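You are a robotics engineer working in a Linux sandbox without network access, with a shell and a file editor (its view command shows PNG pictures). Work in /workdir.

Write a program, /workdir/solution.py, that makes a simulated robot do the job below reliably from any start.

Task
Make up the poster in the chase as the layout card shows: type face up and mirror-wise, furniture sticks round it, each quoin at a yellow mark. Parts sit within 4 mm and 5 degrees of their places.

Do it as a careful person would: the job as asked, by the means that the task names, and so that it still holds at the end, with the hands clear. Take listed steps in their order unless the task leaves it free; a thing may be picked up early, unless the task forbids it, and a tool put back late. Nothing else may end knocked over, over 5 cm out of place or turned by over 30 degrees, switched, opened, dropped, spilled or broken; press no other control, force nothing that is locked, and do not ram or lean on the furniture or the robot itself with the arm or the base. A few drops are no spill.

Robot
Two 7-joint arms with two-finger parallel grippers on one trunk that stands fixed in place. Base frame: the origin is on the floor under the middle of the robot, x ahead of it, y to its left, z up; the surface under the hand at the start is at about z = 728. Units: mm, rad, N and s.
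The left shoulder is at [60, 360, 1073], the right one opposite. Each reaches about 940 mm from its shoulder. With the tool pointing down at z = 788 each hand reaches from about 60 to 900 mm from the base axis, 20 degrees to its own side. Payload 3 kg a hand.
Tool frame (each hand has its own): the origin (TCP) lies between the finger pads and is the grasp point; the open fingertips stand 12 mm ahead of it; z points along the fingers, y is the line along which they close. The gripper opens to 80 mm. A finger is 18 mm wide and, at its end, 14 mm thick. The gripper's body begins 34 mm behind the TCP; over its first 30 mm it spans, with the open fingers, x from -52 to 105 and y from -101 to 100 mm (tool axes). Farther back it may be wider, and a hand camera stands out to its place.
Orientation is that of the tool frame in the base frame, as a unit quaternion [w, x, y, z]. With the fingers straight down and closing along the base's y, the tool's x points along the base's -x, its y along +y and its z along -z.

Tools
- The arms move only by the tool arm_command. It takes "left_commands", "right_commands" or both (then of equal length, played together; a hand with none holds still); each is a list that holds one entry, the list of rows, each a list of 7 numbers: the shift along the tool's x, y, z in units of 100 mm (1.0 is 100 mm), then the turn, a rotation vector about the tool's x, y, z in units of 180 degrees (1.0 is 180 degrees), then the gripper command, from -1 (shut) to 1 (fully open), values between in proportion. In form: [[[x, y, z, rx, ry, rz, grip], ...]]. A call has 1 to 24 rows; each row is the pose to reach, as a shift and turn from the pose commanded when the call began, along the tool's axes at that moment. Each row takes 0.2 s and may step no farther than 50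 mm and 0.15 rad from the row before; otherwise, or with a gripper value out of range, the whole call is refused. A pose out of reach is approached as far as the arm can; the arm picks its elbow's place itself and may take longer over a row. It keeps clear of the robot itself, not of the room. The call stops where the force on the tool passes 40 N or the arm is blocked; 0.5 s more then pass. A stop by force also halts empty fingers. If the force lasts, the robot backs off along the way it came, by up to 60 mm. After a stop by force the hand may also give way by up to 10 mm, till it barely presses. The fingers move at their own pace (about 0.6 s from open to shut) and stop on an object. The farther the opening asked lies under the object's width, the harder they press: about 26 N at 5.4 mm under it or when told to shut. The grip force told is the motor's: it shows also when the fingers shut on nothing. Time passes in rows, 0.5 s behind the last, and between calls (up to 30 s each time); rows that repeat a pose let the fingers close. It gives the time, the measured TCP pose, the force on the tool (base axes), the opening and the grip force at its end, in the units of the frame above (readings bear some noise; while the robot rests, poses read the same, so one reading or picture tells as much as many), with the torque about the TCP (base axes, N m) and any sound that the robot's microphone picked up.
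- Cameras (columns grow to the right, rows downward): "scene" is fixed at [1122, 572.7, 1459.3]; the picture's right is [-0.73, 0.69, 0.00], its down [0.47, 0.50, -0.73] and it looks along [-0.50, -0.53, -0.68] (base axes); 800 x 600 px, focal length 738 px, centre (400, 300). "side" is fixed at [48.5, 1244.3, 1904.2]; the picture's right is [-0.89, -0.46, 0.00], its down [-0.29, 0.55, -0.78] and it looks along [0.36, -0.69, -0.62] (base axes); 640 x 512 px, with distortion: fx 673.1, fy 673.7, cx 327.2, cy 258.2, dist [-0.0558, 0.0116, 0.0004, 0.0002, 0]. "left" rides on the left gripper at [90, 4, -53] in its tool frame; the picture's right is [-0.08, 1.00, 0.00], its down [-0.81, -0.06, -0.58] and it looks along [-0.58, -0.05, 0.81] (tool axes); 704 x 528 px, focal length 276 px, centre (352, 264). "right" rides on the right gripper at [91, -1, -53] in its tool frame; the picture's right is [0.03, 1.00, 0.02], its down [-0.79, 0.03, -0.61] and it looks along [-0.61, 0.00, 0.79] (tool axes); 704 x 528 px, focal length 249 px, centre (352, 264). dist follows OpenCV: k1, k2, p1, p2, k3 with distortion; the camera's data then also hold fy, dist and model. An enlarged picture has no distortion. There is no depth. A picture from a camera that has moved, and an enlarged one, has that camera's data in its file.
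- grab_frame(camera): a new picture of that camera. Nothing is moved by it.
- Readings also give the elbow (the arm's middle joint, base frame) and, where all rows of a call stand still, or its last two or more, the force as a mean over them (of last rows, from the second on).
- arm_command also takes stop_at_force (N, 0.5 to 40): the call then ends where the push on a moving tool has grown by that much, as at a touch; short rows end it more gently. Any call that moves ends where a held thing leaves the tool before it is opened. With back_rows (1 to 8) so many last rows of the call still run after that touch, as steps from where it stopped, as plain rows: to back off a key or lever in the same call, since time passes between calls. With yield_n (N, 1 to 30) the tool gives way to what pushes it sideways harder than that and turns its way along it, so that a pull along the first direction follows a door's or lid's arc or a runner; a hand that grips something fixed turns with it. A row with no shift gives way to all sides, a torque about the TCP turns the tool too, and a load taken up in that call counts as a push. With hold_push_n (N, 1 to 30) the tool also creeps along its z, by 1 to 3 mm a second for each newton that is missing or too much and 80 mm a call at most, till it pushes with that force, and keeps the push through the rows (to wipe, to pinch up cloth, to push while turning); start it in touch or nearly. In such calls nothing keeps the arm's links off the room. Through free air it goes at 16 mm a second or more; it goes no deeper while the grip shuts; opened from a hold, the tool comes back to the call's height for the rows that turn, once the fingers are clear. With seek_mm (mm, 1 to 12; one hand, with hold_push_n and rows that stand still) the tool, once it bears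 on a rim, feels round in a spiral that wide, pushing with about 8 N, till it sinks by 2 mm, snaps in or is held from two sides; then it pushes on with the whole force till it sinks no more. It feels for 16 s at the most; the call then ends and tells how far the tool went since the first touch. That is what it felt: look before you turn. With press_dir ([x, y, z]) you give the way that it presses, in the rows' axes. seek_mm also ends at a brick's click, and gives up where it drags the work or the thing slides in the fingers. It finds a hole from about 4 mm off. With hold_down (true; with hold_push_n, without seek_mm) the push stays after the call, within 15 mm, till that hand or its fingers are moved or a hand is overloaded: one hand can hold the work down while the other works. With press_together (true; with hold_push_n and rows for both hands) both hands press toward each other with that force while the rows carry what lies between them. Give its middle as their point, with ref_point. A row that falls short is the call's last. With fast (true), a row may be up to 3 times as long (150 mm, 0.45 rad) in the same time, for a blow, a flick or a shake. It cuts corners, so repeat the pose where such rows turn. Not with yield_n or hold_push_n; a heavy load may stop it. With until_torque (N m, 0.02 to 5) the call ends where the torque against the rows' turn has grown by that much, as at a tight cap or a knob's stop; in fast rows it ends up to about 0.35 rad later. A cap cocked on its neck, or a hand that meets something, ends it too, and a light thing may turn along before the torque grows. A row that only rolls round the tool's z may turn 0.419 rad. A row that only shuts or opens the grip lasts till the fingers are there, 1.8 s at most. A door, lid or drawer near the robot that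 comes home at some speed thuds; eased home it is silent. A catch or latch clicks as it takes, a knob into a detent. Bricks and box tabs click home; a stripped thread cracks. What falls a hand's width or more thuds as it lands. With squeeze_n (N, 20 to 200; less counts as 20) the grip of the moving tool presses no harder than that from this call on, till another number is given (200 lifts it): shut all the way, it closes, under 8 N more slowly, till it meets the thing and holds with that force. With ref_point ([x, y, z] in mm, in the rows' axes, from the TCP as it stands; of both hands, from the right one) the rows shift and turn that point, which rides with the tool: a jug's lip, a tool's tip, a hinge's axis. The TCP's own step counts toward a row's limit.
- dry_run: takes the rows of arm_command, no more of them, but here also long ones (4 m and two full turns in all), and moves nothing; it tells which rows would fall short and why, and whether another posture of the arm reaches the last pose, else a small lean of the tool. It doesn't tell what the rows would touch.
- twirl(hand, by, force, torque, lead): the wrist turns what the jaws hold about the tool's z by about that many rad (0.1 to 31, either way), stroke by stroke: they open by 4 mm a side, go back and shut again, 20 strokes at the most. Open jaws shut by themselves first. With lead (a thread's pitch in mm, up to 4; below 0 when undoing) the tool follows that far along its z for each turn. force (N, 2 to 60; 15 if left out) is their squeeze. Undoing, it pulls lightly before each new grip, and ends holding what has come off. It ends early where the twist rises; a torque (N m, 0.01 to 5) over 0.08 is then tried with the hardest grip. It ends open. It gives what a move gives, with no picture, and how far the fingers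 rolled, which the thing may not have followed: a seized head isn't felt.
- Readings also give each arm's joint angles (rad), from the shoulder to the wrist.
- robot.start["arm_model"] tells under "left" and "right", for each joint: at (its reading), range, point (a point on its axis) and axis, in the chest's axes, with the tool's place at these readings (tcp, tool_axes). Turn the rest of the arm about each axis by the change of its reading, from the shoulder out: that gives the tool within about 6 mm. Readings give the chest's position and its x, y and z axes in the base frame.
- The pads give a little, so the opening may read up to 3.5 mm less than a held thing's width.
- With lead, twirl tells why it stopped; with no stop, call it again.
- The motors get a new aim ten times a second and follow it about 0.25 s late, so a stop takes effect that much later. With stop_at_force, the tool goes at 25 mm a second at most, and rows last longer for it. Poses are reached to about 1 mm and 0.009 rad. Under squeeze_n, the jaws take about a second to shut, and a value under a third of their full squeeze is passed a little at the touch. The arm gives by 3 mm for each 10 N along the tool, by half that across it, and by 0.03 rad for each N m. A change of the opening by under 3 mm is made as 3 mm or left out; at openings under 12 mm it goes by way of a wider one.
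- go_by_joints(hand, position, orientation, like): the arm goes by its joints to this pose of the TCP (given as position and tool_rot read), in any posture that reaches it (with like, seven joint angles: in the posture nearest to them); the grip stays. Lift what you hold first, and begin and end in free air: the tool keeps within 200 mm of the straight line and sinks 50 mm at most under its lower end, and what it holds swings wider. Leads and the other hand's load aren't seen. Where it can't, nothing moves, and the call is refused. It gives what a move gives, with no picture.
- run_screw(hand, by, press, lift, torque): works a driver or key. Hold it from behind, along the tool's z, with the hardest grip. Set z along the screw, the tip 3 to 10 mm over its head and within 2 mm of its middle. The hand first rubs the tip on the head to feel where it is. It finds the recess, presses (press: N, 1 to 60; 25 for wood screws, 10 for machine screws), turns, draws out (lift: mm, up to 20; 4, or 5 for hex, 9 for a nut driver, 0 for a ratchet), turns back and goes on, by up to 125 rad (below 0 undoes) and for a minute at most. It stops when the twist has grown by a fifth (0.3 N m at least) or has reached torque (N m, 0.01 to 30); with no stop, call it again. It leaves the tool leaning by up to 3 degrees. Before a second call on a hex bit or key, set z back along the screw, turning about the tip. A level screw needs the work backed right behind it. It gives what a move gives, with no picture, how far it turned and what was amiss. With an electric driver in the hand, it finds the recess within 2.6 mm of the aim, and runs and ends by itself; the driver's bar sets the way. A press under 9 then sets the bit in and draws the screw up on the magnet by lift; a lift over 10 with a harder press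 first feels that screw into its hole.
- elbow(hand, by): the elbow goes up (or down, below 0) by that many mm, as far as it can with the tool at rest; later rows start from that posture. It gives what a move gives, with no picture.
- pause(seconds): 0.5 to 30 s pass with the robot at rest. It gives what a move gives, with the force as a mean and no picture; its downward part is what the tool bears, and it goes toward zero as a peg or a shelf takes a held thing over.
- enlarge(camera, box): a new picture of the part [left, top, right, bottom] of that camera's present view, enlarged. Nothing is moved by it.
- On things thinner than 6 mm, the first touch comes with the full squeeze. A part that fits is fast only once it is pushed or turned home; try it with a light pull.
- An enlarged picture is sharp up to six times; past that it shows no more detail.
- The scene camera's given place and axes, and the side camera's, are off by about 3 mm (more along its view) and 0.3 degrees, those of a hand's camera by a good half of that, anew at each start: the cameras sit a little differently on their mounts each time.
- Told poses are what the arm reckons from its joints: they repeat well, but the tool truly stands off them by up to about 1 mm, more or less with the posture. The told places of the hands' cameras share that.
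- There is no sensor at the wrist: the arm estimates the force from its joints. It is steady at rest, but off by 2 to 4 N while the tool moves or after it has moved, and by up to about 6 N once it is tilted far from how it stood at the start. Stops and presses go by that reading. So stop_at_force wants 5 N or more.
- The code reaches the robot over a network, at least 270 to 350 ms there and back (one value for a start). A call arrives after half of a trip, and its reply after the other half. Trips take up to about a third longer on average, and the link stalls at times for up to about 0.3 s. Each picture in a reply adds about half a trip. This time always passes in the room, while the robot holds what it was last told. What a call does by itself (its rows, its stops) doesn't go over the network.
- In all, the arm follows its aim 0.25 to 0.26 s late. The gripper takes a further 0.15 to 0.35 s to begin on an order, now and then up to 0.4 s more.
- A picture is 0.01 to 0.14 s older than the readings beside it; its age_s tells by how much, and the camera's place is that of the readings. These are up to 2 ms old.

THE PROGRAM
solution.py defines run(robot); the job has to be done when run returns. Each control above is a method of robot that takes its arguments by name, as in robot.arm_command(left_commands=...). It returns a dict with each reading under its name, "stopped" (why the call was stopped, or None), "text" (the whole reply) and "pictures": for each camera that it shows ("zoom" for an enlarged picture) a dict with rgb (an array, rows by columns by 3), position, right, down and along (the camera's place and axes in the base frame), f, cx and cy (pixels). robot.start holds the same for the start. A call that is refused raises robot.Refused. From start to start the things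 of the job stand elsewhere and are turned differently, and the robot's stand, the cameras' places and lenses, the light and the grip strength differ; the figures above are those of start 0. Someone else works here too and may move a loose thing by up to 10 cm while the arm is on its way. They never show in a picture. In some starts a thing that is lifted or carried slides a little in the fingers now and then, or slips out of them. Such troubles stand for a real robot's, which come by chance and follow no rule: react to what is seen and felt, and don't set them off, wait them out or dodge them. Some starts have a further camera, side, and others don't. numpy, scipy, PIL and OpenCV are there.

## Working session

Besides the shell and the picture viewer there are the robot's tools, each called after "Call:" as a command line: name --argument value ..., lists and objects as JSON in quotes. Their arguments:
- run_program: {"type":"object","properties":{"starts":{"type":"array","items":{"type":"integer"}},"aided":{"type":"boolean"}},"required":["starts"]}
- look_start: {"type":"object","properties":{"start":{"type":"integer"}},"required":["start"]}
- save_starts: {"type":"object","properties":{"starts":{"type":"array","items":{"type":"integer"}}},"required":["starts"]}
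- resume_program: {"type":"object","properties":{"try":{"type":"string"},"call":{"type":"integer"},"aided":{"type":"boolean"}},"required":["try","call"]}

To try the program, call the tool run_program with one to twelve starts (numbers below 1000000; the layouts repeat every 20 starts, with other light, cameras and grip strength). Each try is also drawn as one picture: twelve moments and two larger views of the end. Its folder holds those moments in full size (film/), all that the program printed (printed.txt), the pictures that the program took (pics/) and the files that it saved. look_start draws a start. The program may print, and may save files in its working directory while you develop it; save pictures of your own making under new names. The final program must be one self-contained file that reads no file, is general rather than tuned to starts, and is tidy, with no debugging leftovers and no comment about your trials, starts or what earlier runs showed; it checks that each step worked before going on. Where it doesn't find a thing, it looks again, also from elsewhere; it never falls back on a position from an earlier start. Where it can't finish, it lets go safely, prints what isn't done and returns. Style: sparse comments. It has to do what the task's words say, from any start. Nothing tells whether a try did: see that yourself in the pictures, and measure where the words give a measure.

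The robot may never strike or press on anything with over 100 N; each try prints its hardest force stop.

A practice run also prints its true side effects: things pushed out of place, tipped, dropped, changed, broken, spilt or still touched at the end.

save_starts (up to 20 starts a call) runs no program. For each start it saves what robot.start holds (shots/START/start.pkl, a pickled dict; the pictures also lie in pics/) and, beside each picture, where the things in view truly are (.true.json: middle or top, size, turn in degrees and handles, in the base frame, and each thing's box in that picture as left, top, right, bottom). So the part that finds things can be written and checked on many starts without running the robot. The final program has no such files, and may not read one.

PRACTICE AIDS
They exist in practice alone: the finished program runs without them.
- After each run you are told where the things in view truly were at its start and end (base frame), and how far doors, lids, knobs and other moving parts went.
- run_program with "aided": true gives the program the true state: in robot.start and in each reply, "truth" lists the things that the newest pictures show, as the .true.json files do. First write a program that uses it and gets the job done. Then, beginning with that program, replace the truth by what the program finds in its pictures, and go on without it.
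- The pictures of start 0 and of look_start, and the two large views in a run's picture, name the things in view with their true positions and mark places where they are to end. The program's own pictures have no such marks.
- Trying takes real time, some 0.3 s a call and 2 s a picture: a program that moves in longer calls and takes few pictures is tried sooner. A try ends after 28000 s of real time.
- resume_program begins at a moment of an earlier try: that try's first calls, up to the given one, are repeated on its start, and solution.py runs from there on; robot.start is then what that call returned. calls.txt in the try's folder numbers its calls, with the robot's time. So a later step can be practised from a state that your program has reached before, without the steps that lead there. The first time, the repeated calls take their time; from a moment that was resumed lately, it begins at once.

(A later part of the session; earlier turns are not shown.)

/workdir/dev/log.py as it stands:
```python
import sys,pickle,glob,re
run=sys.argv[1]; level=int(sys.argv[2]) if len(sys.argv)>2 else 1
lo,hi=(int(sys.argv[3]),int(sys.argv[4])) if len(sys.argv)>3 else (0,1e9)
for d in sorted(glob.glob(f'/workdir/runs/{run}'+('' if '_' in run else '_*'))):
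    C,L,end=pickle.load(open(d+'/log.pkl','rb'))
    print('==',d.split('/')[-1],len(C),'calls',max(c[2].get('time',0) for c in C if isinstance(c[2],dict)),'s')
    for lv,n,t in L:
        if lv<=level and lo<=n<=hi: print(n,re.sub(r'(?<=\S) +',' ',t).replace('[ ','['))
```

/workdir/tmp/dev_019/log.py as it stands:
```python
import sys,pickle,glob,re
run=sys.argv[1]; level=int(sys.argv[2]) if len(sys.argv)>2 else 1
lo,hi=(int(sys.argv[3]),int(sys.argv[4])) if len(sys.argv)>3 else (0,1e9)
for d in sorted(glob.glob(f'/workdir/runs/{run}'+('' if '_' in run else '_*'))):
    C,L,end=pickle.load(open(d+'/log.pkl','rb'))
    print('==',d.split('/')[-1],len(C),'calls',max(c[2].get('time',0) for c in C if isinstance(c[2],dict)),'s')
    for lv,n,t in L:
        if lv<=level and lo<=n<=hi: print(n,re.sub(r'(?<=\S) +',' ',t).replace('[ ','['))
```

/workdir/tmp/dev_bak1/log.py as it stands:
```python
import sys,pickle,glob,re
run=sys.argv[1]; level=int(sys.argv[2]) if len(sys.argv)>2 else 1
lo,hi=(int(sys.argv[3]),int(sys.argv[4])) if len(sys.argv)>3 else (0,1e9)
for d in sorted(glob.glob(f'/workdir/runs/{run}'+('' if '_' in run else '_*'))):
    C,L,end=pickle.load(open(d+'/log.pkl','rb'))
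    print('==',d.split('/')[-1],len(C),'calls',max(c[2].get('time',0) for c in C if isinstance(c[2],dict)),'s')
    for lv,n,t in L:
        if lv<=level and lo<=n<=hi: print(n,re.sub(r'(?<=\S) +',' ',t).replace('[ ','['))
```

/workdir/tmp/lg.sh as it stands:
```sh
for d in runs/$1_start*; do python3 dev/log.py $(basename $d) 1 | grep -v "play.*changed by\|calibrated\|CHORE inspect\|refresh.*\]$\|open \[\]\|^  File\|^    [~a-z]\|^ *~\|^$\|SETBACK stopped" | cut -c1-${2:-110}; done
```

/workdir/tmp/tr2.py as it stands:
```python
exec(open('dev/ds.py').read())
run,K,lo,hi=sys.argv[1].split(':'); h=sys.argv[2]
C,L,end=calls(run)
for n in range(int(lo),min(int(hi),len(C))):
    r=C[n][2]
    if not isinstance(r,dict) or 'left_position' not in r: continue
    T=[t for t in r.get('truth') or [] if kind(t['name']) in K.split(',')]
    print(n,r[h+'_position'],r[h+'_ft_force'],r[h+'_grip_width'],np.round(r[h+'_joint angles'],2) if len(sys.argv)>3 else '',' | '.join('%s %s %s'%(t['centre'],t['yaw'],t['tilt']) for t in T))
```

Call:
run_program --starts '[62,63,64,65,67,68,71,73,74,76,77,78]' --aided true

```text
start 62: the program ran to its end; ended at 836 s after 381 calls; force stops 0; side effects: none; picture: runs/021_start62/film.png
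truly, at the start (base frame, mm): wide furniture stick middle [520.0, -302.0, 731.0], turned -94.0 degrees; wide furniture stick middle [605.0, -319.0, 731.0], turned -131.0 degrees; poster letter t middle [775.0, -133.0, 735.0], turned -63.0 degrees; poster letter n middle [481.0, 4.0, 735.0], turned 47.0 degrees; poster letter i middle [474.0, 108.0, 735.0], turned -71.0 degrees; poster letter r middle [704.0, 173.0, 735.0], turned 106.0 degrees; poster letter p middle [598.0, 271.0, 735.0], turned 172.0 degrees; star ornament middle [680.0, 61.0, 735.0], turned 160.0 degrees; poster letter e middle [595.0, 58.0, 735.0], turned -108.0 degrees; poster letter l middle [786.0, -59.0, 735.0], turned -43.0 degrees; poster letter a middle [556.0, 122.0, 735.0], turned 96.0 degrees; poster letter s middle [694.0, 235.0, 735.0], turned -94.0 degrees; thick brass rule middle [695.0, -321.0, 735.0], turned 88.0 degrees; narrow furniture stick middle [802.0, -283.0, 731.0], turned -128.0 degrees; narrow furniture stick middle [606.0, -461.0, 731.0], turned -1.0 degrees; poster quoin middle [488.0, -103.0, 732.0], turned 99.0 degrees
truly, at the end (base frame, mm): wide furniture stick middle [630.0, -13.0, 737.0], turned 2.0 degrees; wide furniture stick middle [693.0, -91.0, 737.0], turned 92.0 degrees; poster letter t middle [659.0, -37.0, 741.0], turned -88.0 degrees; poster letter n middle [660.0, -68.0, 741.0], turned -88.0 degrees; poster letter i middle [661.0, -92.0, 741.0], turned -88.0 degrees; poster letter r middle [662.0, -116.0, 741.0], turned -88.0 degrees; poster letter p middle [663.0, -146.0, 741.0], turned -88.0 degrees; star ornament middle [611.0, -36.0, 741.0], turned -88.0 degrees; poster letter e middle [612.0, -61.0, 741.0], turned -88.0 degrees;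 poster letter l middle [613.0, -88.0, 741.0], turned -88.0 degrees; poster letter a middle [614.0, -117.0, 741.0], turned -88.0 degrees; poster letter s middle [615.0, -148.0, 741.0], turned -88.0 degrees; thick brass rule middle [637.0, -93.0, 741.0], turned 92.0 degrees; narrow furniture stick middle [635.0, -169.0, 737.0], turned -178.0 degrees; narrow furniture stick middle [586.0, -95.0, 737.0], turned -88.0 degrees; poster quoin middle [635.0, -184.0, 738.0], turned 2.0 degrees
The forme is made up.

start 63: the program ran to its end; ended at 904 s after 399 calls; force stops 0; side effects: none; picture: runs/021_start63/film.png
truly, at the start (base frame, mm): wide furniture stick middle [682.0, -274.0, 740.0], turned -79.0 degrees; wide furniture stick middle [633.0, -344.0, 740.0], turned -96.0 degrees; poster letter t middle [534.0, 92.0, 744.0], turned 92.0 degrees; poster letter n middle [406.0, 201.0, 744.0], turned 156.0 degrees; poster letter i middle [654.0, 179.0, 744.0], turned -111.0 degrees; poster letter r middle [513.0, 205.0, 744.0], turned -33.0 degrees; poster letter p middle [433.0, 11.0, 744.0], turned -16.0 degrees; star ornament middle [560.0, 294.0, 744.0], turned 108.0 degrees; poster letter e middle [518.0, 347.0, 744.0], turned -67.0 degrees; poster letter l middle [419.0, 310.0, 744.0], turned 102.0 degrees; poster letter a middle [643.0, 104.0, 744.0], turned 52.0 degrees; poster letter s middle [424.0, -146.0, 744.0], turned -122.0 degrees; thick brass rule middle [591.0, -280.0, 744.0], turned -119.0 degrees; narrow furniture stick middle [748.0, -375.0, 740.0], turned -97.0 degrees; narrow furniture stick middle [461.0, -320.0, 740.0], turned -96.0 degrees; poster quoin middle [425.0, 113.0, 741.0], turned -33.0 degrees
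truly, at the end (base frame, mm): wide furniture stick middle [629.0, -64.0, 746.0], turned -90.0 degrees; wide furniture stick middle [569.0, 17.0, 746.0], turned 0.0 degrees; poster letter t middle [598.0, -9.0, 750.0], turned -90.0 degrees; poster letter n middle [598.0, -40.0, 750.0], turned -90.0 degrees; poster letter i middle [597.0, -64.0, 750.0], turned -90.0 degrees; poster letter r middle [597.0, -88.0, 750.0], turned -90.0 degrees; poster letter p middle [597.0, -118.0, 750.0], turned -90.0 degrees; star ornament middle [550.0, -6.0, 750.0], turned -90.0 degrees; poster letter e middle [550.0, -31.0, 750.0], turned -90.0 degrees; poster letter l middle [549.0, -58.0, 750.0], turned -90.0 degrees; poster letter a middle [549.0, -87.0, 750.0], turned -90.0 degrees; poster letter s middle [549.0, -118.0, 750.0], turned -90.0 degrees; thick brass rule middle [573.0, -64.0, 750.0], turned -90.0 degrees; narrow furniture stick middle [569.0, -140.0, 746.0], turned 180.0 degrees; narrow furniture stick middle [522.0, -63.0, 746.0], turned 90.0 degrees; poster quoin middle [568.0, -155.0, 747.0], turned 0.0 degrees
The forme is made up.

start 64: the program ran to its end; ended at 823 s after 375 calls; force stops 0; side effects: none; picture: runs/021_start64/film.png
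truly, at the start (base frame, mm): wide furniture stick middle [756.0, -233.0, 730.0], turned -92.0 degrees; wide furniture stick middle [556.0, -285.0, 730.0], turned 105.0 degrees; poster letter t middle [796.0, 24.0, 734.0], turned -163.0 degrees; poster letter n middle [566.0, 307.0, 734.0], turned 95.0 degrees; poster letter i middle [579.0, 200.0, 734.0], turned -125.0 degrees; poster letter r middle [671.0, 239.0, 734.0], turned 126.0 degrees; poster letter p middle [502.0, 424.0, 734.0], turned -71.0 degrees; star ornament middle [462.0, 281.0, 734.0], turned -99.0 degrees; poster letter e middle [484.0, 202.0, 734.0], turned -147.0 degrees; poster letter l middle [467.0, -276.0, 734.0], turned 78.0 degrees; poster letter a middle [774.0, 272.0, 734.0], turned 150.0 degrees; poster letter s middle [500.0, -193.0, 734.0], turned 177.0 degrees; thick brass rule middle [697.0, -360.0, 734.0], turned 19.0 degrees; narrow furniture stick middle [606.0, -244.0, 730.0], turned -97.0 degrees; narrow furniture stick middle [686.0, -193.0, 730.0], turned -100.0 degrees; poster quoin middle [671.0, 415.0, 731.0], turned -90.0 degrees
truly, at the end (base frame, mm): wide furniture stick middle [639.0, 49.0, 736.0], turned 111.0 degrees; wide furniture stick middle [555.0, 103.0, 736.0], turned 21.0 degrees; poster letter t middle [590.0, 89.0, 740.0], turned -69.0 degrees; poster letter n middle [601.0, 60.0, 740.0], turned -69.0 degrees; poster letter i middle [609.0, 37.0, 740.0], turned 111.0 degrees; poster letter r middle [618.0, 16.0, 740.0], turned -69.0 degrees; poster letter p middle [628.0, -13.0, 740.0], turned -69.0 degrees; star ornament middle [544.0, 75.0, 740.0], turned -69.0 degrees; poster letter e middle [553.0, 51.0, 740.0], turned -69.0 degrees; poster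 letter l middle [562.0, 26.0, 740.0], turned -69.0 degrees; poster letter a middle [573.0, -1.0, 740.0], turned -69.0 degrees; poster letter s middle [584.0, -30.0, 740.0], turned -69.0 degrees; thick brass rule middle [587.0, 29.0, 740.0], turned 111.0 degrees; narrow furniture stick middle [539.0, 11.0, 736.0], turned 111.0 degrees; narrow furniture stick middle [610.0, -44.0, 736.0], turned -160.0 degrees; poster quoin middle [525.0, 5.0, 737.0], turned -69.0 degrees
The forme is made up.

start 65: the program ran to its end; ended at 808 s after 366 calls; force stops 0; side effects: none; picture: runs/021_start65/film.png
truly, at the start (base frame, mm): wide furniture stick middle [612.0, -258.0, 741.0], turned 110.0 degrees; wide furniture stick middle [563.0, -309.0, 741.0], turned 91.0 degrees; poster letter t middle [640.0, 208.0, 745.0], turned 76.0 degrees; poster letter n middle [783.0, 262.0, 745.0], turned -41.0 degrees; poster letter i middle [521.0, 266.0, 745.0], turned 86.0 degrees; poster letter r middle [602.0, 288.0, 745.0], turned 32.0 degrees; poster letter p middle [750.0, 178.0, 745.0], turned -2.0 degrees; star ornament middle [442.0, -241.0, 745.0], turned 20.0 degrees; poster letter e middle [519.0, 422.0, 745.0], turned -126.0 degrees; poster letter l middle [438.0, 326.0, 745.0], turned 114.0 degrees; poster letter a middle [452.0, -164.0, 745.0], turned 66.0 degrees; poster letter s middle [436.0, 234.0, 745.0], turned -92.0 degrees; thick brass rule middle [770.0, 1.0, 745.0], turned -62.0 degrees; narrow furniture stick middle [755.0, -164.0, 741.0], turned 90.0 degrees; narrow furniture stick middle [691.0, -256.0, 741.0], turned 82.0 degrees; poster quoin middle [488.0, 358.0, 742.0], turned 159.0 degrees
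truly, at the end (base frame, mm): wide furniture stick middle [658.0, -5.0, 747.0], turned 104.0 degrees; wide furniture stick middle [581.0, 58.0, 747.0], turned 14.0 degrees; poster letter t middle [614.0, 41.0, 751.0], turned -76.0 degrees; poster letter n middle [621.0, 10.0, 751.0], turned -76.0 degrees; poster letter i middle [627.0, -13.0, 751.0], turned 104.0 degrees; poster letter r middle [633.0, -36.0, 751.0], turned -76.0 degrees; poster letter p middle [640.0, -66.0, 751.0], turned -76.0 degrees; star ornament middle [567.0, 32.0, 751.0], turned -76.0 degrees; poster letter e middle [573.0, 7.0, 751.0], turned -76.0 degrees; poster letter l middle [579.0, -19.0, 751.0], turned -76.0 degrees; poster letter a middle [586.0, -48.0, 751.0], turned -76.0 degrees; poster letter s middle [594.0, -78.0, 751.0], turned -76.0 degrees; thick brass rule middle [604.0, -19.0, 751.0], turned -76.0 degrees; narrow furniture stick middle [617.0, -94.0, 747.0], turned 14.0 degrees; narrow furniture stick middle [554.0, -31.0, 747.0], turned 104.0 degrees; poster quoin middle [540.0, -36.0, 748.0], turned 103.0 degrees
The forme is made up.

start 67: the program ran to its end; ended at 1627 s after 665 calls; force stops 0; side effects: none; picture: runs/021_start67/film.png
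truly, at the start (base frame, mm): wide furniture stick middle [789.0, -347.0, 746.0], turned -105.0 degrees; wide furniture stick middle [633.0, -260.0, 746.0], turned 93.0 degrees; poster letter t middle [517.0, -424.0, 750.0], turned 138.0 degrees; poster letter n middle [647.0, 160.0, 750.0], turned 138.0 degrees; poster letter i middle [453.0, 261.0, 750.0], turned -43.0 degrees; poster letter r middle [428.0, -96.0, 750.0], turned 67.0 degrees; poster letter p middle [542.0, 382.0, 750.0], turned -84.0 degrees; star ornament middle [575.0, 293.0, 750.0], turned 158.0 degrees; poster letter e middle [572.0, 179.0, 750.0], turned 135.0 degrees; poster letter l middle [441.0, 68.0, 750.0], turned 112.0 degrees; poster letter a middle [708.0, 216.0, 750.0], turned 133.0 degrees; poster letter s middle [720.0, 30.0, 750.0], turned 177.0 degrees; thick brass rule middle [544.0, -267.0, 750.0], turned -100.0 degrees; narrow furniture stick middle [584.0, -291.0, 746.0], turned -88.0 degrees; narrow furniture stick middle [505.0, -247.0, 746.0], turned -85.0 degrees; poster quoin middle [448.0, -302.0, 747.0], turned -150.0 degrees
truly, at the end (base frame, mm): wide furniture stick middle [653.0, -10.0, 752.0], turned -84.0 degrees; wide furniture stick middle [585.0, 63.0, 752.0], turned 6.0 degrees; poster letter t middle [616.0, 41.0, 756.0], turned -84.0 degrees; poster letter n middle [619.0, 11.0, 756.0], turned -84.0 degrees; poster letter i middle [622.0, -14.0, 756.0], turned -84.0 degrees; poster letter r middle [625.0, -37.0, 756.0], turned -84.0 degrees; poster letter p middle [628.0, -67.0, 756.0], turned -84.0 degrees; star ornament middle [568.0, 39.0, 756.0], turned -84.0 degrees; poster letter e middle [571.0, 13.0, 756.0], turned -84.0 degrees; poster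 letter l middle [574.0, -13.0, 756.0], turned -84.0 degrees; poster letter a middle [577.0, -42.0, 756.0], turned -84.0 degrees; poster letter s middle [580.0, -73.0, 756.0], turned -84.0 degrees; thick brass rule middle [598.0, -16.0, 756.0], turned -84.0 degrees; narrow furniture stick middle [602.0, -92.0, 752.0], turned 6.0 degrees; narrow furniture stick middle [547.0, -22.0, 752.0], turned -84.0 degrees; poster quoin middle [532.0, -24.0, 753.0], turned -83.0 degrees
Not done: foot quoin

start 68: the program ran to its end; ended at 1175 s after 506 calls; force stops 0; side effects: none; picture: runs/021_start68/film.png
truly, at the start (base frame, mm): wide furniture stick middle [597.0, -220.0, 733.0], turned 88.0 degrees; wide furniture stick middle [667.0, -230.0, 733.0], turned -108.0 degrees; poster letter t middle [688.0, 260.0, 737.0], turned -83.0 degrees; poster letter n middle [393.0, 313.0, 737.0], turned 43.0 degrees; poster letter i middle [622.0, 371.0, 737.0], turned 140.0 degrees; poster letter r middle [548.0, 300.0, 737.0], turned -168.0 degrees; poster letter p middle [491.0, -312.0, 737.0], turned 15.0 degrees; star ornament middle [579.0, 221.0, 737.0], turned -18.0 degrees; poster letter e middle [460.0, 217.0, 737.0], turned 22.0 degrees; poster letter l middle [764.0, -40.0, 737.0], turned -157.0 degrees; poster letter a middle [485.0, 309.0, 737.0], turned -75.0 degrees; poster letter s middle [435.0, 79.0, 737.0], turned -101.0 degrees; thick brass rule middle [556.0, -119.0, 737.0], turned 11.0 degrees; narrow furniture stick middle [733.0, -233.0, 733.0], turned 89.0 degrees; narrow furniture stick middle [532.0, -239.0, 733.0], turned -86.0 degrees; poster quoin middle [420.0, -105.0, 734.0], turned 65.0 degrees
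truly, at the end (base frame, mm): wide furniture stick middle [612.0, 125.0, 739.0], turned 173.0 degrees; wide furniture stick middle [663.0, 38.0, 739.0], turned -97.0 degrees; poster letter t middle [638.0, 97.0, 743.0], turned -97.0 degrees; poster letter n middle [634.0, 66.0, 743.0], turned -97.0 degrees; poster letter i middle [631.0, 42.0, 743.0], turned 83.0 degrees; poster letter r middle [628.0, 18.0, 743.0], turned -97.0 degrees; poster letter p middle [625.0, -12.0, 743.0], turned -97.0 degrees; star ornament middle [591.0, 105.0, 743.0], turned -97.0 degrees; poster letter e middle [588.0, 80.0, 743.0], turned -97.0 degrees; poster letter l middle [585.0, 54.0, 743.0], turned -97.0 degrees; poster letter a middle [581.0, 24.0, 743.0], turned -97.0 degrees; poster letter s middle [577.0, -7.0, 743.0], turned -97.0 degrees; thick brass rule middle [608.0, 45.0, 743.0], turned 83.0 degrees; narrow furniture stick middle [592.0, -31.0, 739.0], turned 173.0 degrees; narrow furniture stick middle [557.0, 51.0, 739.0], turned -97.0 degrees; poster quoin middle [542.0, 54.0, 740.0], turned 83.0 degrees
The forme is made up.

start 71: the program ran to its end; ended at 892 s after 413 calls; force stops 0; side effects: none; picture: runs/021_start71/film.png
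truly, at the start (base frame, mm): wide furniture stick middle [705.0, -180.0, 746.0], turned 83.0 degrees; wide furniture stick middle [527.0, -398.0, 746.0], turned 48.0 degrees; poster letter t middle [433.0, -248.0, 750.0], turned 166.0 degrees; poster letter n middle [627.0, 386.0, 750.0], turned 44.0 degrees; poster letter i middle [470.0, 184.0, 750.0], turned -66.0 degrees; poster letter r middle [465.0, 249.0, 750.0], turned 75.0 degrees; poster letter p middle [460.0, 415.0, 750.0], turned -92.0 degrees; star ornament middle [416.0, 344.0, 750.0], turned 108.0 degrees; poster letter e middle [627.0, 225.0, 750.0], turned 112.0 degrees; poster letter l middle [544.0, 297.0, 750.0], turned 83.0 degrees; poster letter a middle [724.0, 330.0, 750.0], turned -86.0 degrees; poster letter s middle [709.0, 117.0, 750.0], turned -108.0 degrees; thick brass rule middle [623.0, -203.0, 750.0], turned 95.0 degrees; narrow furniture stick middle [556.0, -233.0, 746.0], turned -77.0 degrees; narrow furniture stick middle [502.0, -227.0, 746.0], turned -78.0 degrees; poster quoin middle [396.0, -87.0, 747.0], turned 75.0 degrees
truly, at the end (base frame, mm): wide furniture stick middle [609.0, 33.0, 752.0], turned 100.0 degrees; wide furniture stick middle [536.0, 102.0, 752.0], turned 10.0 degrees; poster letter t middle [569.0, 82.0, 756.0], turned -80.0 degrees; poster letter n middle [574.0, 52.0, 756.0], turned -80.0 degrees; poster letter i middle [578.0, 28.0, 756.0], turned -80.0 degrees; poster letter r middle [582.0, 5.0, 756.0], turned -80.0 degrees; poster letter p middle [587.0, -26.0, 756.0], turned -80.0 degrees; star ornament middle [521.0, 77.0, 756.0], turned -80.0 degrees; poster letter e middle [525.0, 52.0, 756.0], turned -80.0 degrees; poster letter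 l middle [530.0, 25.0, 756.0], turned -80.0 degrees; poster letter a middle [535.0, -4.0, 756.0], turned -80.0 degrees; poster letter s middle [540.0, -34.0, 756.0], turned -80.0 degrees; thick brass rule middle [554.0, 24.0, 756.0], turned 100.0 degrees; narrow furniture stick middle [563.0, -52.0, 752.0], turned 10.0 degrees; narrow furniture stick middle [504.0, 15.0, 752.0], turned 100.0 degrees; poster quoin middle [489.0, 13.0, 753.0], turned -79.0 degrees
The forme is made up.

start 73: the program ran to its end; ended at 887 s after 388 calls; force stops 0; side effects: none; picture: runs/021_start73/film.png
truly, at the start (base frame, mm): wide furniture stick middle [733.0, -202.0, 735.0], turned -84.0 degrees; wide furniture stick middle [553.0, -229.0, 735.0], turned -95.0 degrees; poster letter t middle [797.0, 164.0, 739.0], turned -46.0 degrees; poster letter n middle [708.0, 430.0, 739.0], turned -83.0 degrees; poster letter i middle [812.0, 253.0, 739.0], turned 1.0 degrees; poster letter r middle [509.0, -333.0, 739.0], turned 83.0 degrees; poster letter p middle [669.0, 319.0, 739.0], turned 136.0 degrees; star ornament middle [504.0, 298.0, 739.0], turned -61.0 degrees; poster letter e middle [603.0, 204.0, 739.0], turned 78.0 degrees; poster letter l middle [576.0, 339.0, 739.0], turned 101.0 degrees; poster letter a middle [725.0, 276.0, 739.0], turned 150.0 degrees; poster letter s middle [509.0, 116.0, 739.0], turned 105.0 degrees; thick brass rule middle [474.0, -176.0, 739.0], turned -75.0 degrees; narrow furniture stick middle [686.0, -253.0, 735.0], turned -92.0 degrees; narrow furniture stick middle [610.0, -189.0, 735.0], turned -97.0 degrees; poster quoin middle [474.0, -29.0, 736.0], turned -101.0 degrees
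truly, at the end (base frame, mm): wide furniture stick middle [740.0, 65.0, 741.0], turned 106.0 degrees; wide furniture stick middle [659.0, 125.0, 741.0], turned 16.0 degrees; poster letter t middle [694.0, 109.0, 745.0], turned -74.0 degrees; poster letter n middle [702.0, 79.0, 745.0], turned -74.0 degrees; poster letter i middle [709.0, 56.0, 745.0], turned -74.0 degrees; poster letter r middle [716.0, 33.0, 745.0], turned -74.0 degrees; poster letter p middle [725.0, 4.0, 745.0], turned -74.0 degrees; star ornament middle [647.0, 98.0, 745.0], turned -74.0 degrees; poster letter e middle [654.0, 73.0, 745.0], turned -74.0 degrees; poster letter l middle [662.0, 48.0, 745.0], turned -74.0 degrees; poster letter a middle [670.0, 20.0, 745.0], turned -74.0 degrees; poster letter s middle [679.0, -10.0, 745.0], turned -74.0 degrees; thick brass rule middle [686.0, 49.0, 745.0], turned -74.0 degrees; narrow furniture stick middle [702.0, -25.0, 741.0], turned -164.0 degrees; narrow furniture stick middle [637.0, 35.0, 741.0], turned 106.0 degrees; poster quoin middle [709.0, -39.0, 742.0], turned 16.0 degrees
The forme is made up.

start 74: the program ran to its end; ended at 1105 s after 502 calls; force stops 0; side effects: none; picture: runs/021_start74/film.png
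truly, at the start (base frame, mm): wide furniture stick middle [782.0, -352.0, 739.0], turned -101.0 degrees; wide furniture stick middle [683.0, -334.0, 739.0], turned -87.0 degrees; poster letter t middle [764.0, 146.0, 743.0], turned -98.0 degrees; poster letter n middle [565.0, 137.0, 743.0], turned -136.0 degrees; poster letter i middle [537.0, 350.0, 743.0], turned -96.0 degrees; poster letter r middle [812.0, 209.0, 743.0], turned -68.0 degrees; poster letter p middle [768.0, 312.0, 743.0], turned 171.0 degrees; star ornament middle [545.0, -58.0, 743.0], turned 85.0 degrees; poster letter e middle [602.0, 314.0, 743.0], turned 55.0 degrees; poster letter l middle [557.0, 59.0, 743.0], turned 5.0 degrees; poster letter a middle [676.0, 124.0, 743.0], turned -56.0 degrees; poster letter s middle [701.0, 190.0, 743.0], turned -99.0 degrees; thick brass rule middle [516.0, -222.0, 743.0], turned 56.0 degrees; narrow furniture stick middle [824.0, 10.0, 739.0], turned 94.0 degrees; narrow furniture stick middle [591.0, -299.0, 739.0], turned -98.0 degrees; poster quoin middle [672.0, 297.0, 740.0], turned 109.0 degrees
truly, at the end (base frame, mm): wide furniture stick middle [739.0, -59.0, 745.0], turned 84.0 degrees; wide furniture stick middle [688.0, 27.0, 745.0], turned -6.0 degrees; poster letter t middle [714.0, -1.0, 749.0], turned -96.0 degrees; poster letter n middle [711.0, -32.0, 749.0], turned -96.0 degrees; poster letter i middle [708.0, -56.0, 749.0], turned -96.0 degrees; poster letter r middle [706.0, -79.0, 749.0], turned -96.0 degrees; poster letter p middle [703.0, -110.0, 749.0], turned -96.0 degrees; star ornament middle [666.0, 7.0, 749.0], turned -96.0 degrees; poster letter e middle [664.0, -19.0, 749.0], turned -96.0 degrees; poster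 letter l middle [661.0, -45.0, 749.0], turned -96.0 degrees; poster letter a middle [658.0, -75.0, 749.0], turned -96.0 degrees; poster letter s middle [655.0, -105.0, 749.0], turned -96.0 degrees; thick brass rule middle [684.0, -53.0, 749.0], turned 84.0 degrees; narrow furniture stick middle [671.0, -128.0, 745.0], turned 174.0 degrees; narrow furniture stick middle [633.0, -48.0, 745.0], turned 84.0 degrees; poster quoin middle [670.0, -143.0, 746.0], turned 175.0 degrees
The forme is made up.

start 76: the program ran to its end; ended at 842 s after 387 calls; force stops 1, the hardest at 40 N; side effects: none; picture: runs/021_start76/film.png
truly, at the start (base frame, mm): wide furniture stick middle [619.0, -370.0, 735.0], turned 105.0 degrees; wide furniture stick middle [678.0, -329.0, 735.0], turned -85.0 degrees; poster letter t middle [545.0, 103.0, 739.0], turned 98.0 degrees; poster letter n middle [453.0, -142.0, 739.0], turned -156.0 degrees; poster letter i middle [686.0, 58.0, 739.0], turned 157.0 degrees; poster letter r middle [603.0, 249.0, 739.0], turned -153.0 degrees; poster letter p middle [524.0, 303.0, 739.0], turned 164.0 degrees; star ornament middle [572.0, 167.0, 739.0], turned -110.0 degrees; poster letter e middle [523.0, 234.0, 739.0], turned 71.0 degrees; poster letter l middle [766.0, -10.0, 739.0], turned 143.0 degrees; poster letter a middle [449.0, -307.0, 739.0], turned -64.0 degrees; poster letter s middle [481.0, -415.0, 739.0], turned 7.0 degrees; thick brass rule middle [510.0, -283.0, 739.0], turned -76.0 degrees; narrow furniture stick middle [557.0, -328.0, 735.0], turned -100.0 degrees; narrow furniture stick middle [731.0, -368.0, 735.0], turned 93.0 degrees; poster quoin middle [698.0, 190.0, 736.0], turned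 -65.0 degrees
truly, at the end (base frame, mm): wide furniture stick middle [621.0, -14.0, 741.0], turned -3.0 degrees; wide furniture stick middle [677.0, -97.0, 741.0], turned 87.0 degrees; poster letter t middle [648.0, -41.0, 745.0], turned -93.0 degrees; poster letter n middle [646.0, -72.0, 745.0], turned -93.0 degrees; poster letter i middle [645.0, -96.0, 745.0], turned -93.0 degrees; poster letter r middle [644.0, -120.0, 745.0], turned -93.0 degrees; poster letter p middle [643.0, -150.0, 745.0], turned -93.0 degrees; star ornament middle [600.0, -36.0, 745.0], turned -93.0 degrees; poster letter e middle [599.0, -61.0, 745.0], turned -93.0 degrees; poster letter l middle [598.0, -88.0, 745.0], turned -93.0 degrees; poster letter a middle [596.0, -117.0, 745.0], turned -93.0 degrees; poster letter s middle [595.0, -148.0, 745.0], turned -93.0 degrees; thick brass rule middle [621.0, -95.0, 745.0], turned 87.0 degrees; narrow furniture stick middle [570.0, -92.0, 741.0], turned 87.0 degrees; narrow furniture stick middle [614.0, -170.0, 741.0], turned -3.0 degrees; poster quoin middle [612.0, -185.0, 742.0], turned -3.0 degrees
The forme is made up.

start 77: the program ran to its end; ended at 1070 s after 450 calls; force stops 0; side effects: none; picture: runs/021_start77/film.png
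truly, at the start (base frame, mm): wide furniture stick middle [760.0, -219.0, 731.0], turned -70.0 degrees; wide furniture stick middle [501.0, -211.0, 731.0], turned 84.0 degrees; poster letter t middle [555.0, 383.0, 734.0], turned -163.0 degrees; poster letter n middle [755.0, -85.0, 734.0], turned 175.0 degrees; poster letter i middle [693.0, 193.0, 734.0], turned 106.0 degrees; poster letter r middle [711.0, 251.0, 734.0], turned -171.0 degrees; poster letter p middle [436.0, 213.0, 734.0], turned -114.0 degrees; star ornament middle [460.0, -133.0, 734.0], turned 72.0 degrees; poster letter e middle [571.0, 226.0, 734.0], turned -94.0 degrees; poster letter l middle [541.0, 168.0, 734.0], turned 116.0 degrees; poster letter a middle [450.0, 400.0, 734.0], turned 155.0 degrees; poster letter s middle [561.0, -383.0, 734.0], turned -139.0 degrees; thick brass rule middle [577.0, -207.0, 734.0], turned 101.0 degrees; narrow furniture stick middle [647.0, -188.0, 731.0], turned -66.0 degrees; narrow furniture stick middle [695.0, -224.0, 731.0], turned 111.0 degrees; poster quoin middle [432.0, 85.0, 731.0], turned -51.0 degrees
truly, at the end (base frame, mm): wide furniture stick middle [672.0, 27.0, 737.0], turned -84.0 degrees; wide furniture stick middle [603.0, 101.0, 737.0], turned 6.0 degrees; poster letter t middle [634.0, 79.0, 740.0], turned -84.0 degrees; poster letter n middle [638.0, 48.0, 740.0], turned -84.0 degrees; poster letter i middle [640.0, 24.0, 740.0], turned 96.0 degrees; poster letter r middle [643.0, 0.0, 740.0], turned -84.0 degrees; poster letter p middle [646.0, -30.0, 740.0], turned -84.0 degrees; star ornament middle [586.0, 76.0, 740.0], turned -84.0 degrees; poster letter e middle [589.0, 51.0, 740.0], turned -84.0 degrees; poster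 letter l middle [592.0, 24.0, 740.0], turned -84.0 degrees; poster letter a middle [595.0, -5.0, 740.0], turned -84.0 degrees; poster letter s middle [598.0, -36.0, 740.0], turned -84.0 degrees; thick brass rule middle [616.0, 21.0, 740.0], turned 96.0 degrees; narrow furniture stick middle [565.0, 16.0, 737.0], turned -84.0 degrees; narrow furniture stick middle [619.0, -55.0, 737.0], turned 6.0 degrees; poster quoin middle [551.0, 14.0, 737.0], turned -84.0 degrees
The forme is made up.

start 78: the program ran to its end; ended at 1746 s after 737 calls; force stops 0; side effects: none; picture: runs/021_start78/film.png
truly, at the start (base frame, mm): wide furniture stick middle [781.0, -110.0, 735.0], turned -78.0 degrees; wide furniture stick middle [626.0, -118.0, 735.0], turned 99.0 degrees; poster letter t middle [553.0, 288.0, 739.0], turned -93.0 degrees; poster letter n middle [442.0, 34.0, 739.0], turned 112.0 degrees; poster letter i middle [447.0, -109.0, 739.0], turned 158.0 degrees; poster letter r middle [537.0, 449.0, 739.0], turned -3.0 degrees; poster letter p middle [753.0, 342.0, 739.0], turned -19.0 degrees; star ornament middle [666.0, 354.0, 739.0], turned 62.0 degrees; poster letter e middle [586.0, 361.0, 739.0], turned -74.0 degrees; poster letter l middle [703.0, 419.0, 739.0], turned -53.0 degrees; poster letter a middle [403.0, 334.0, 739.0], turned 29.0 degrees; poster letter s middle [539.0, 520.0, 739.0], turned -73.0 degrees; thick brass rule middle [570.0, -122.0, 739.0], turned 115.0 degrees; narrow furniture stick middle [662.0, -66.0, 735.0], turned -87.0 degrees; narrow furniture stick middle [525.0, -128.0, 735.0], turned -75.0 degrees; poster quoin middle [464.0, 432.0, 736.0], turned -89.0 degrees
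truly, at the end (base frame, mm): wide furniture stick middle [654.0, 141.0, 741.0], turned -85.0 degrees; wide furniture stick middle [586.0, 215.0, 741.0], turned 5.0 degrees; poster letter t middle [617.0, 193.0, 745.0], turned -85.0 degrees; poster letter n middle [620.0, 162.0, 745.0], turned -85.0 degrees; poster letter i middle [622.0, 138.0, 745.0], turned 95.0 degrees; poster letter r middle [625.0, 114.0, 745.0], turned -85.0 degrees; poster letter p middle [627.0, 84.0, 745.0], turned -85.0 degrees; star ornament middle [569.0, 191.0, 745.0], turned -85.0 degrees; poster letter e middle [572.0, 166.0, 745.0], turned -85.0 degrees; poster letter l middle [574.0, 139.0, 745.0], turned -85.0 degrees; poster letter a middle [577.0, 110.0, 745.0], turned -85.0 degrees; poster letter s middle [579.0, 79.0, 745.0], turned -85.0 degrees; thick brass rule middle [599.0, 136.0, 745.0], turned 95.0 degrees; narrow furniture stick middle [602.0, 60.0, 741.0], turned -175.0 degrees; narrow furniture stick middle [533.0, 130.0, 740.0], turned -85.0 degrees; poster quoin middle [602.0, 44.0, 742.0], turned -175.0 degrees
Not done: foot stick, foot quoin
```

```bash
cd /workdir && bash tmp/lg.sh 021 > tmp/l21.txt; awk '/== 021_start67/,/== 021_start68/' tmp/l21.txt | cut -c1-150; awk '/== 021_start78/,/== 022/' tmp/l21.txt | cut -c1-150 | head -70
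```

```text
== 021_start67 666 calls 1626.2 s
69    play right the held thing left the tool; the commanded [78.17 -187.17 -0.8 ] [-0. -0.01 -0.21]
70 CHORE hunt ['wide'] 1
76    found 1 ('1.00', array([729.47, -224.32, 7.9 ]), array([-0., 0., 1.]))
82 CHORE fill ['head stick'] 2
140    refresh I [0.06 0.06] 0.06 None
140 SETBACK the I has moved
141 CHORE hunt ['I'] 1
147    found 1 ('0.99', array([402.71, 227.82, 12.23]), array([-0., 0., 1.]))
153 CHORE fill ['sort I'] 2
215 SETBACK no room for the fingers at the rule
222 CHORE fill ['rule'] 2
231    hold 0.77 54 [0.16 -0.23 2.56] [-0.27 -0.3 -0.11]
311    hold 0.93 54 [0.1 0.1 2.84] [0.03 -0.26 -0.19]
382    play right the held thing left the tool; the commanded [-0.48 -0.16 -0.16] [-0. 0. -0.]
383 CHORE hunt ['quoin'] 1
389    found 1 ('0.76', array([438.8 , -286.52, 8.07]), array([0., -1., -0.]))
395 CHORE fill ['foot quoin'] 2
402 CHORE lay_aside ['right'] 1
402    aside quoin [0. -0.3 0.96] [440. -280. 748.5]
404    hold 0.72 54 [-2.11 -0.15 1.06] [0. -1.32 0.02]
411 CHORE nudge ['foot stick', 'narrow'] 1
417    slide narrow [1.42 0.16 -0. ] press 0 short -0.0 [-0.04 0.35 0. ]
428 CHORE fill ['foot quoin'] 3
438    hold 0.75 54 [0.46 -0. -0.48] [-0.19 -0.24 0.32]
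456    play left the held thing left the tool; the commanded [-173.02 245.94 4.63] [-0. 0. -1.62]
457 CHORE hunt ['quoin'] 1
464    found 1 ('0.94', array([413.93, 167.69, 9.54]), array([0., 0., 1.]))
470 CHORE fill ['right quoin'] 2
478    play left the held thing left the tool; the commanded [-160.32 232.94 4.43] [0.01 -0. 1.25]
479 CHORE hunt ['quoin'] 1
485    found 1 ('0.81', array([446.59, 156.42, 8.68]), array([-0., 1., -0.]))
491 CHORE fill ['right quoin'] 3
499 CHORE lay_aside ['left'] 1
499    aside quoin [0. 0.3 0.96] [440. 160. 748.5]
500    play left the held thing left the tool; the commanded [5.25 -1.03 10.53] [-0.01 0.29 -0.08]
501 CHORE hunt ['quoin'] 1
508    found 1 ('0.87', array([430.79, 162.61, 8.75]), array([0., 0., 1.]))
514 CHORE nudge ['right stick', 'narrow'] 1
518    slide narrow [-0.21 1.82 0. ] press 0 short 0.2 [0.35 0.04 -0. ]
528 CHORE nudge ['right stick', 'narrow'] 2
531    slide narrow [-0.21 1.86 0. ] press 0 short 0.3 [0.35 0.04 -0. ]
535    refresh quoin [0.53 0.53] 0.50 None
535 CHORE hunt ['quoin'] 1
541    found 1 ('0.77', array([531.97, -22.74, 13.89]), array([-0., -1., 0.]))
547 CHORE nudge ['foot stick', 'narrow'] 2
551    slide narrow [1.36 -0.61 -0. ] press 3.2 short 1.0 [0. -0. 0.]
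562 CHORE fill ['foot quoin'] 4
562 SETBACK no way to take hold of the quoin
562 CHORE hunt ['quoin'] 1
568    found 1 ('0.77', array([532.17, -23.45, 13.74]), array([0., 1., 0.]))
574 CHORE fill ['foot quoin'] 5
574 SETBACK no way to take hold of the quoin
574 CHORE hunt ['quoin'] 1
580    found 1 ('0.75', array([531.79, -23.36, 13.95]), array([0., 1., -0.]))
586 CHORE fill ['foot quoin'] 6
586 SETBACK no way to take hold of the quoin
586 CHORE hunt ['quoin'] 1
592    found 1 ('0.77', array([532.06, -23.39, 13.87]), array([0., 1., 0.]))
598 CHORE fill ['foot quoin'] 7
598 SETBACK no way to take hold of the quoin
598 CHORE hunt ['quoin'] 1
604    found 1 ('0.78', array([532. , -23.39, 13.88]), array([0., 1., 0.]))
610 CHORE fill ['foot quoin'] 8
610 SETBACK no way to take hold of the quoin
610 CHORE hunt ['quoin'] 1
616    found 1 ('0.77', array([532.01, -23.48, 13.8 ]), array([-0., 1., 0.]))
622 CHORE fill ['foot quoin'] 9
622 SETBACK no room for the foot quoin
628 CHORE fill ['foot quoin'] 10
628 SETBACK no room for the foot quoin
634 CHORE fill ['foot quoin'] 11
634 SETBACK no room for the foot quoin
640 CHORE fill ['foot quoin'] 12
640 SETBACK no room for the foot quoin
646 CHORE fill ['right quoin'] 4
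664 open ['foot quoin']
== 021_start68 507 calls 1173.9 s
== 021_start78 738 calls 1745.2 s
109    hold 0.91 54 [0.45 0.17 3.17] [-0.05 2.2 0.23]
146    play left the held thing left the tool; the commanded [0.33 0.21 0.08] [0. -0. -0.]
147 CHORE hunt ['R'] 1
153    found 1 ('0.95', array([524.77, 451.75, 12.46]), array([0., -0., 1.]))
159 CHORE fill ['sort R'] 2
161    refresh R [0.13 0.13] 0.11 None
161 SETBACK the R has moved
162 CHORE hunt ['R'] 1
168    found 1 ('0.92', array([508.07, 360.21, 11.91]), array([0., 0., 1.]))
174 CHORE fill ['sort R'] 3
220    hold 0.82 54 [0.79 -0.03 -5.77] [0.35 -4.14 -0.16]
330    play right the held thing left the tool; the commanded [-14.75 -190.87 -0.5 ] [-0. 0. 0.13]
331 CHORE hunt ['narrow'] 1
337    found 1 ('0.99', array([527.21, -95. , 9.02]), array([-0., -0., 1.]))
344 CHORE fill ['foot stick'] 2
362    refresh narrow [0.62 0.63] 0.56 None
362 SETBACK the foot stick is not seen in its place
362 CHORE hunt ['narrow'] 1
369    found 1 ('0.74', array([532.73, 128.87, 12.84]), array([0., -1., -0.]))
375 CHORE fill ['foot stick'] 3
375 SETBACK no way to take hold of the narrow
375 CHORE hunt ['narrow'] 1
381    found 1 ('0.75', array([532.83, 128.78, 12.63]), array([0., -1., -0.]))
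387 CHORE fill ['foot stick'] 4
387 SETBACK no way to take hold of the narrow
387 CHORE hunt ['narrow'] 1
393    found 1 ('0.75', array([532.79, 128.87, 12.69]), array([0., -1., -0.]))
399 CHORE fill ['foot stick'] 5
399 SETBACK no way to take hold of the narrow
399 CHORE hunt ['narrow'] 1
405    found 1 ('0.75', array([532.83, 128.84, 12.66]), array([0., -1., -0.]))
411 CHORE fill ['foot stick'] 6
411 SETBACK no way to take hold of the narrow
411 CHORE hunt ['narrow'] 1
417    found 1 ('0.76', array([532.8 , 128.75, 12.72]), array([-0., -1., 0.]))
423 CHORE fill ['foot stick'] 7
423 SETBACK no way to take hold of the narrow
423 CHORE hunt ['narrow'] 1
429    found 1 ('0.75', array([532.74, 128.87, 12.86]), array([0., -1., -0.]))
435 CHORE nudge ['sort star', 'star'] 1
439    slide star [1.28 0.11 0. ] press 0 short 0.6 [-0.03 0.35 0. ]
450 CHORE nudge ['sort star', 'star'] 2
454    slide star [1.27 0.11 0. ] press 0 short 0.6 [-0.03 0.35 0. ]
465 CHORE nudge ['sort E', 'E'] 1
469    slide E [1.07 0.1 0. ] press 0 short -0.5 [-0.03 0.35 0. ]
480 CHORE nudge ['sort A', 'A'] 1
483    slide A [1. 1.59 0. ] press 3.2 short -0.1 [0. -0. 0.]
484    play left None [-1.08 -2.58 3.1 ] [-0.01 0. -0. ]
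493 CHORE nudge ['sort E', 'E'] 2
497    slide E [1.08 0.1 0. ] press 0 short -0.6 [-0.03 0.35 0. ]
508 CHORE nudge ['sort L', 'L'] 1
512    slide L [1.11 0.1 0. ] press 0 short -0.1 [-0.03 0.35 0. ]
523 CHORE fill ['foot stick'] 8
523 SETBACK no room for the foot stick
529 CHORE nudge ['sort L', 'L'] 2
533    slide L [1.11 0.1 0. ] press 0 short 1.1 [-0.03 0.35 0. ]
544 CHORE nudge ['sort A', 'A'] 2
547    slide A [1.01 1.61 0. ] press 3.2 short 0.2 [0. -0. 0.]
548    play left None [-1.03 -2.37 3.1 ] [-0. 0. -0.01]
549    play left None [0.9 2.3 -3.8] [0. 0. 0.]
557 CHORE nudge ['sort S', 'S'] 1
560    slide S [-0.2 2.19 -0. ] press 0 short 0.5 [0. -0. 0.]
570 CHORE nudge ['sort S', 'S'] 2
573    slide S [-0.14 1.58 -0. ] press 0 short 0.3 [0. -0. 0.]
583 CHORE fill ['foot stick'] 9
583 SETBACK no room for the foot stick
589 CHORE fill ['foot stick'] 10
589 SETBACK no room for the foot stick
595 CHORE fill ['foot stick'] 11
```

```bash
cd /workdir && python3 tmp/tr2.py 021_start78:narrow:326:366 right | cut -c1-170; python3 dev/log.py 021_start78 3 330 363 | grep -v chase | grep -i "narrow\|hold\|grip\|entry\|stick" | cut -c1-150
```

```text
326 [524.7, -128.3, 767.5] [-0.7, 0.5, 0.8] 22.8  [662.0, -66.0, 735.0] -87.0 0 | [525.0, -128.0, 735.0] -75.0 0
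327 [524.3, -129.0, 747.2] [-1.1, -1.7, 0.4] 22.8  [662.0, -66.0, 735.0] -87.0 0 | [525.0, -128.0, 735.0] -75.0 0
328 [524.2, -129.2, 747.3] [-0.7, -1.0, 0.8] 12.2  [662.0, -66.0, 735.0] -87.0 0 | [524.0, -128.0, 736.0] -75.0 0
329 [524.2, -129.5, 766.7] [-0.6, 1.7, 1.6] 12.2  [662.0, -66.0, 735.0] -87.0 0 | [524.0, -129.0, 755.0] -75.0 0
330 [529.3, -60.8, 786.7] [-2.0, -0.1, 0.2] 7.5  [662.0, -66.0, 735.0] -87.0 0 | [528.0, -95.0, 735.0] -77.0 0
331 [529.9, -60.9, 826.5] [-0.5, -0.4, -1.0] 7.5  [662.0, -66.0, 735.0] -87.0 0 | [528.0, -95.0, 735.0] -77.0 0
332 [574.0, -158.8, 861.5] [-1.5, -0.1, -0.3] 79.9  [662.0, -66.0, 735.0] -87.0 0 | [528.0, -95.0, 735.0] -77.0 0
334 [493.9, -58.9, 861.6] [-1.2, -1.4, 0.0] 79.9  [662.0, -66.0, 735.0] -87.0 0 | [528.0, -95.0, 735.0] -77.0 0
336 [574.1, 41.3, 861.3] [0.4, 0.8, 0.4] 79.9  [662.0, -66.0, 735.0] -87.0 0 | [528.0, -95.0, 735.0] -77.0 0
338 [619.1, -490.6, 999.4] [0.3, -0.4, 1.3] 79.9  [662.0, -66.0, 735.0] -87.0 0 | [528.0, -95.0, 735.0] -77.0 0
339 [619.2, -490.4, 999.5] [0.8, -1.3, 0.3] 79.9  [662.0, -66.0, 735.0] -87.0 0 | [528.0, -95.0, 735.0] -77.0 0
341 [619.2, -490.4, 999.6] [0.0, -1.1, 1.1] 79.9  [662.0, -66.0, 735.0] -87.0 0 | [528.0, -95.0, 735.0] -77.0 0
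343 [619.3, -490.6, 999.6] [-0.2, -1.1, -1.3] 79.9  [662.0, -66.0, 735.0] -87.0 0 | [528.0, -95.0, 735.0] -77.0 0
345 [619.4, -490.4, 999.3] [-0.7, -0.2, 0.0] 79.9  [662.0, -66.0, 735.0] -87.0 0 | [528.0, -95.0, 735.0] -77.0 0
346 [526.8, -94.6, 789.4] [0.9, -0.4, -0.3] 79.9  [662.0, -66.0, 735.0] -87.0 0 | [528.0, -95.0, 735.0] -77.0 0
348 [526.9, -94.8, 789.5] [0.8, -0.3, -0.4] 22.8  [662.0, -66.0, 735.0] -87.0 0 | [528.0, -95.0, 735.0] -77.0 0
349 [527.6, -94.7, 767.5] [0.0, -0.1, -0.4] 22.8  [662.0, -66.0, 735.0] -87.0 0 | [528.0, -95.0, 735.0] -77.0 0
350 [527.3, -94.8, 747.6] [0.4, -1.8, 0.5] 22.8  [662.0, -66.0, 735.0] -87.0 0 | [528.0, -95.0, 735.0] -77.0 0
351 [527.0, -94.9, 747.4] [0.1, -1.9, 0.9] 12.2  [662.0, -66.0, 735.0] -87.0 0 | [527.0, -95.0, 736.0] -77.0 0
352 [527.2, -94.8, 767.8] [-0.8, -1.7, 0.3] 12.2  [662.0, -66.0, 735.0] -87.0 0 | [528.0, -95.0, 756.0] -77.0 0
353 [543.8, 129.8, 786.7] [-0.6, -0.3, -1.4] 12.2  [662.0, -66.0, 735.0] -87.0 0 | [544.0, 130.0, 775.0] -84.0 1
355 [543.7, 129.8, 786.7] [-0.6, -0.4, -0.8] 12.2  [662.0, -66.0, 735.0] -87.0 0 | [544.0, 130.0, 775.0] -85.0 1
356 [544.0, 129.6, 780.6] [-1.4, -0.1, -0.2] 12.2  [662.0, -66.0, 735.0] -87.0 0 | [544.0, 130.0, 769.0] -85.0 1
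357 [544.3, 130.4, 769.7] [-0.2, -1.3, -0.3] 12.2  [662.0, -66.0, 735.0] -87.0 0 | [544.0, 131.0, 758.0] -85.0 0
358 [546.9, 131.1, 769.8] [-0.8, -0.7, -1.2] 12.2  [662.0, -66.0, 735.0] -87.0 0 | [547.0, 131.0, 758.0] -85.0 0
359 [546.9, 130.6, 769.7] [0.0, -0.7, -0.4] 17.3  [662.0, -66.0, 735.0] -87.0 0 | [533.0, 129.0, 740.0] -85.0 90
360 [546.9, 130.4, 789.8] [-1.0, -1.1, 0.2] 17.3  [662.0, -66.0, 735.0] -87.0 0 | [533.0, 129.0, 740.0] -85.0 90
361 [547.3, 130.2, 824.4] [-1.0, -0.5, -0.1] 79.9  [662.0, -66.0, 735.0] -87.0 0 | [533.0, 129.0, 740.0] -85.0 90
363 [621.7, -489.9, 999.6] [-1.0, 1.0, 1.2] 79.9  [662.0, -66.0, 735.0] -87.0 0 | [533.0, 129.0, 740.0] -85.0 90
364 [621.6, -489.4, 999.6] [-1.3, -1.3, -0.1] 79.9  [662.0, -66.0, 735.0] -87.0 0 | [533.0, 129.0, 740.0] -85.0 90
331 CHORE hunt ['narrow'] 1
337    tumbled narrow [0.99 0.99 0.99 0.99]
337    refresh narrow [0.92 0.92] 0.88 [-0.29 -0.46 0.86]
337    refresh narrow [0.92 0.92] 0.88 [-0. 0.01 1.02]
344 CHORE fill ['foot stick'] 2
344 foot stick right short 0.0 [0. 0. 11.2] [527. -95. 737.]
347    refresh narrow [0.94 0.94] 0.72 [0.16 0.03 0.82]
351    gripped -0.8000000000000007 [-0.38 0.08 -0.18]
354    hold 0.94 54 [0.42 0.04 0.45] [0.06 -0.12 0.16]
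354    entry [1. -3. 0.] gap 2.1 height 17.0
362    refresh narrow [0.62 0.63] 0.56 None
362    set foot stick None None
362 SETBACK the foot stick is not seen in its place
362 CHORE hunt ['narrow'] 1
```

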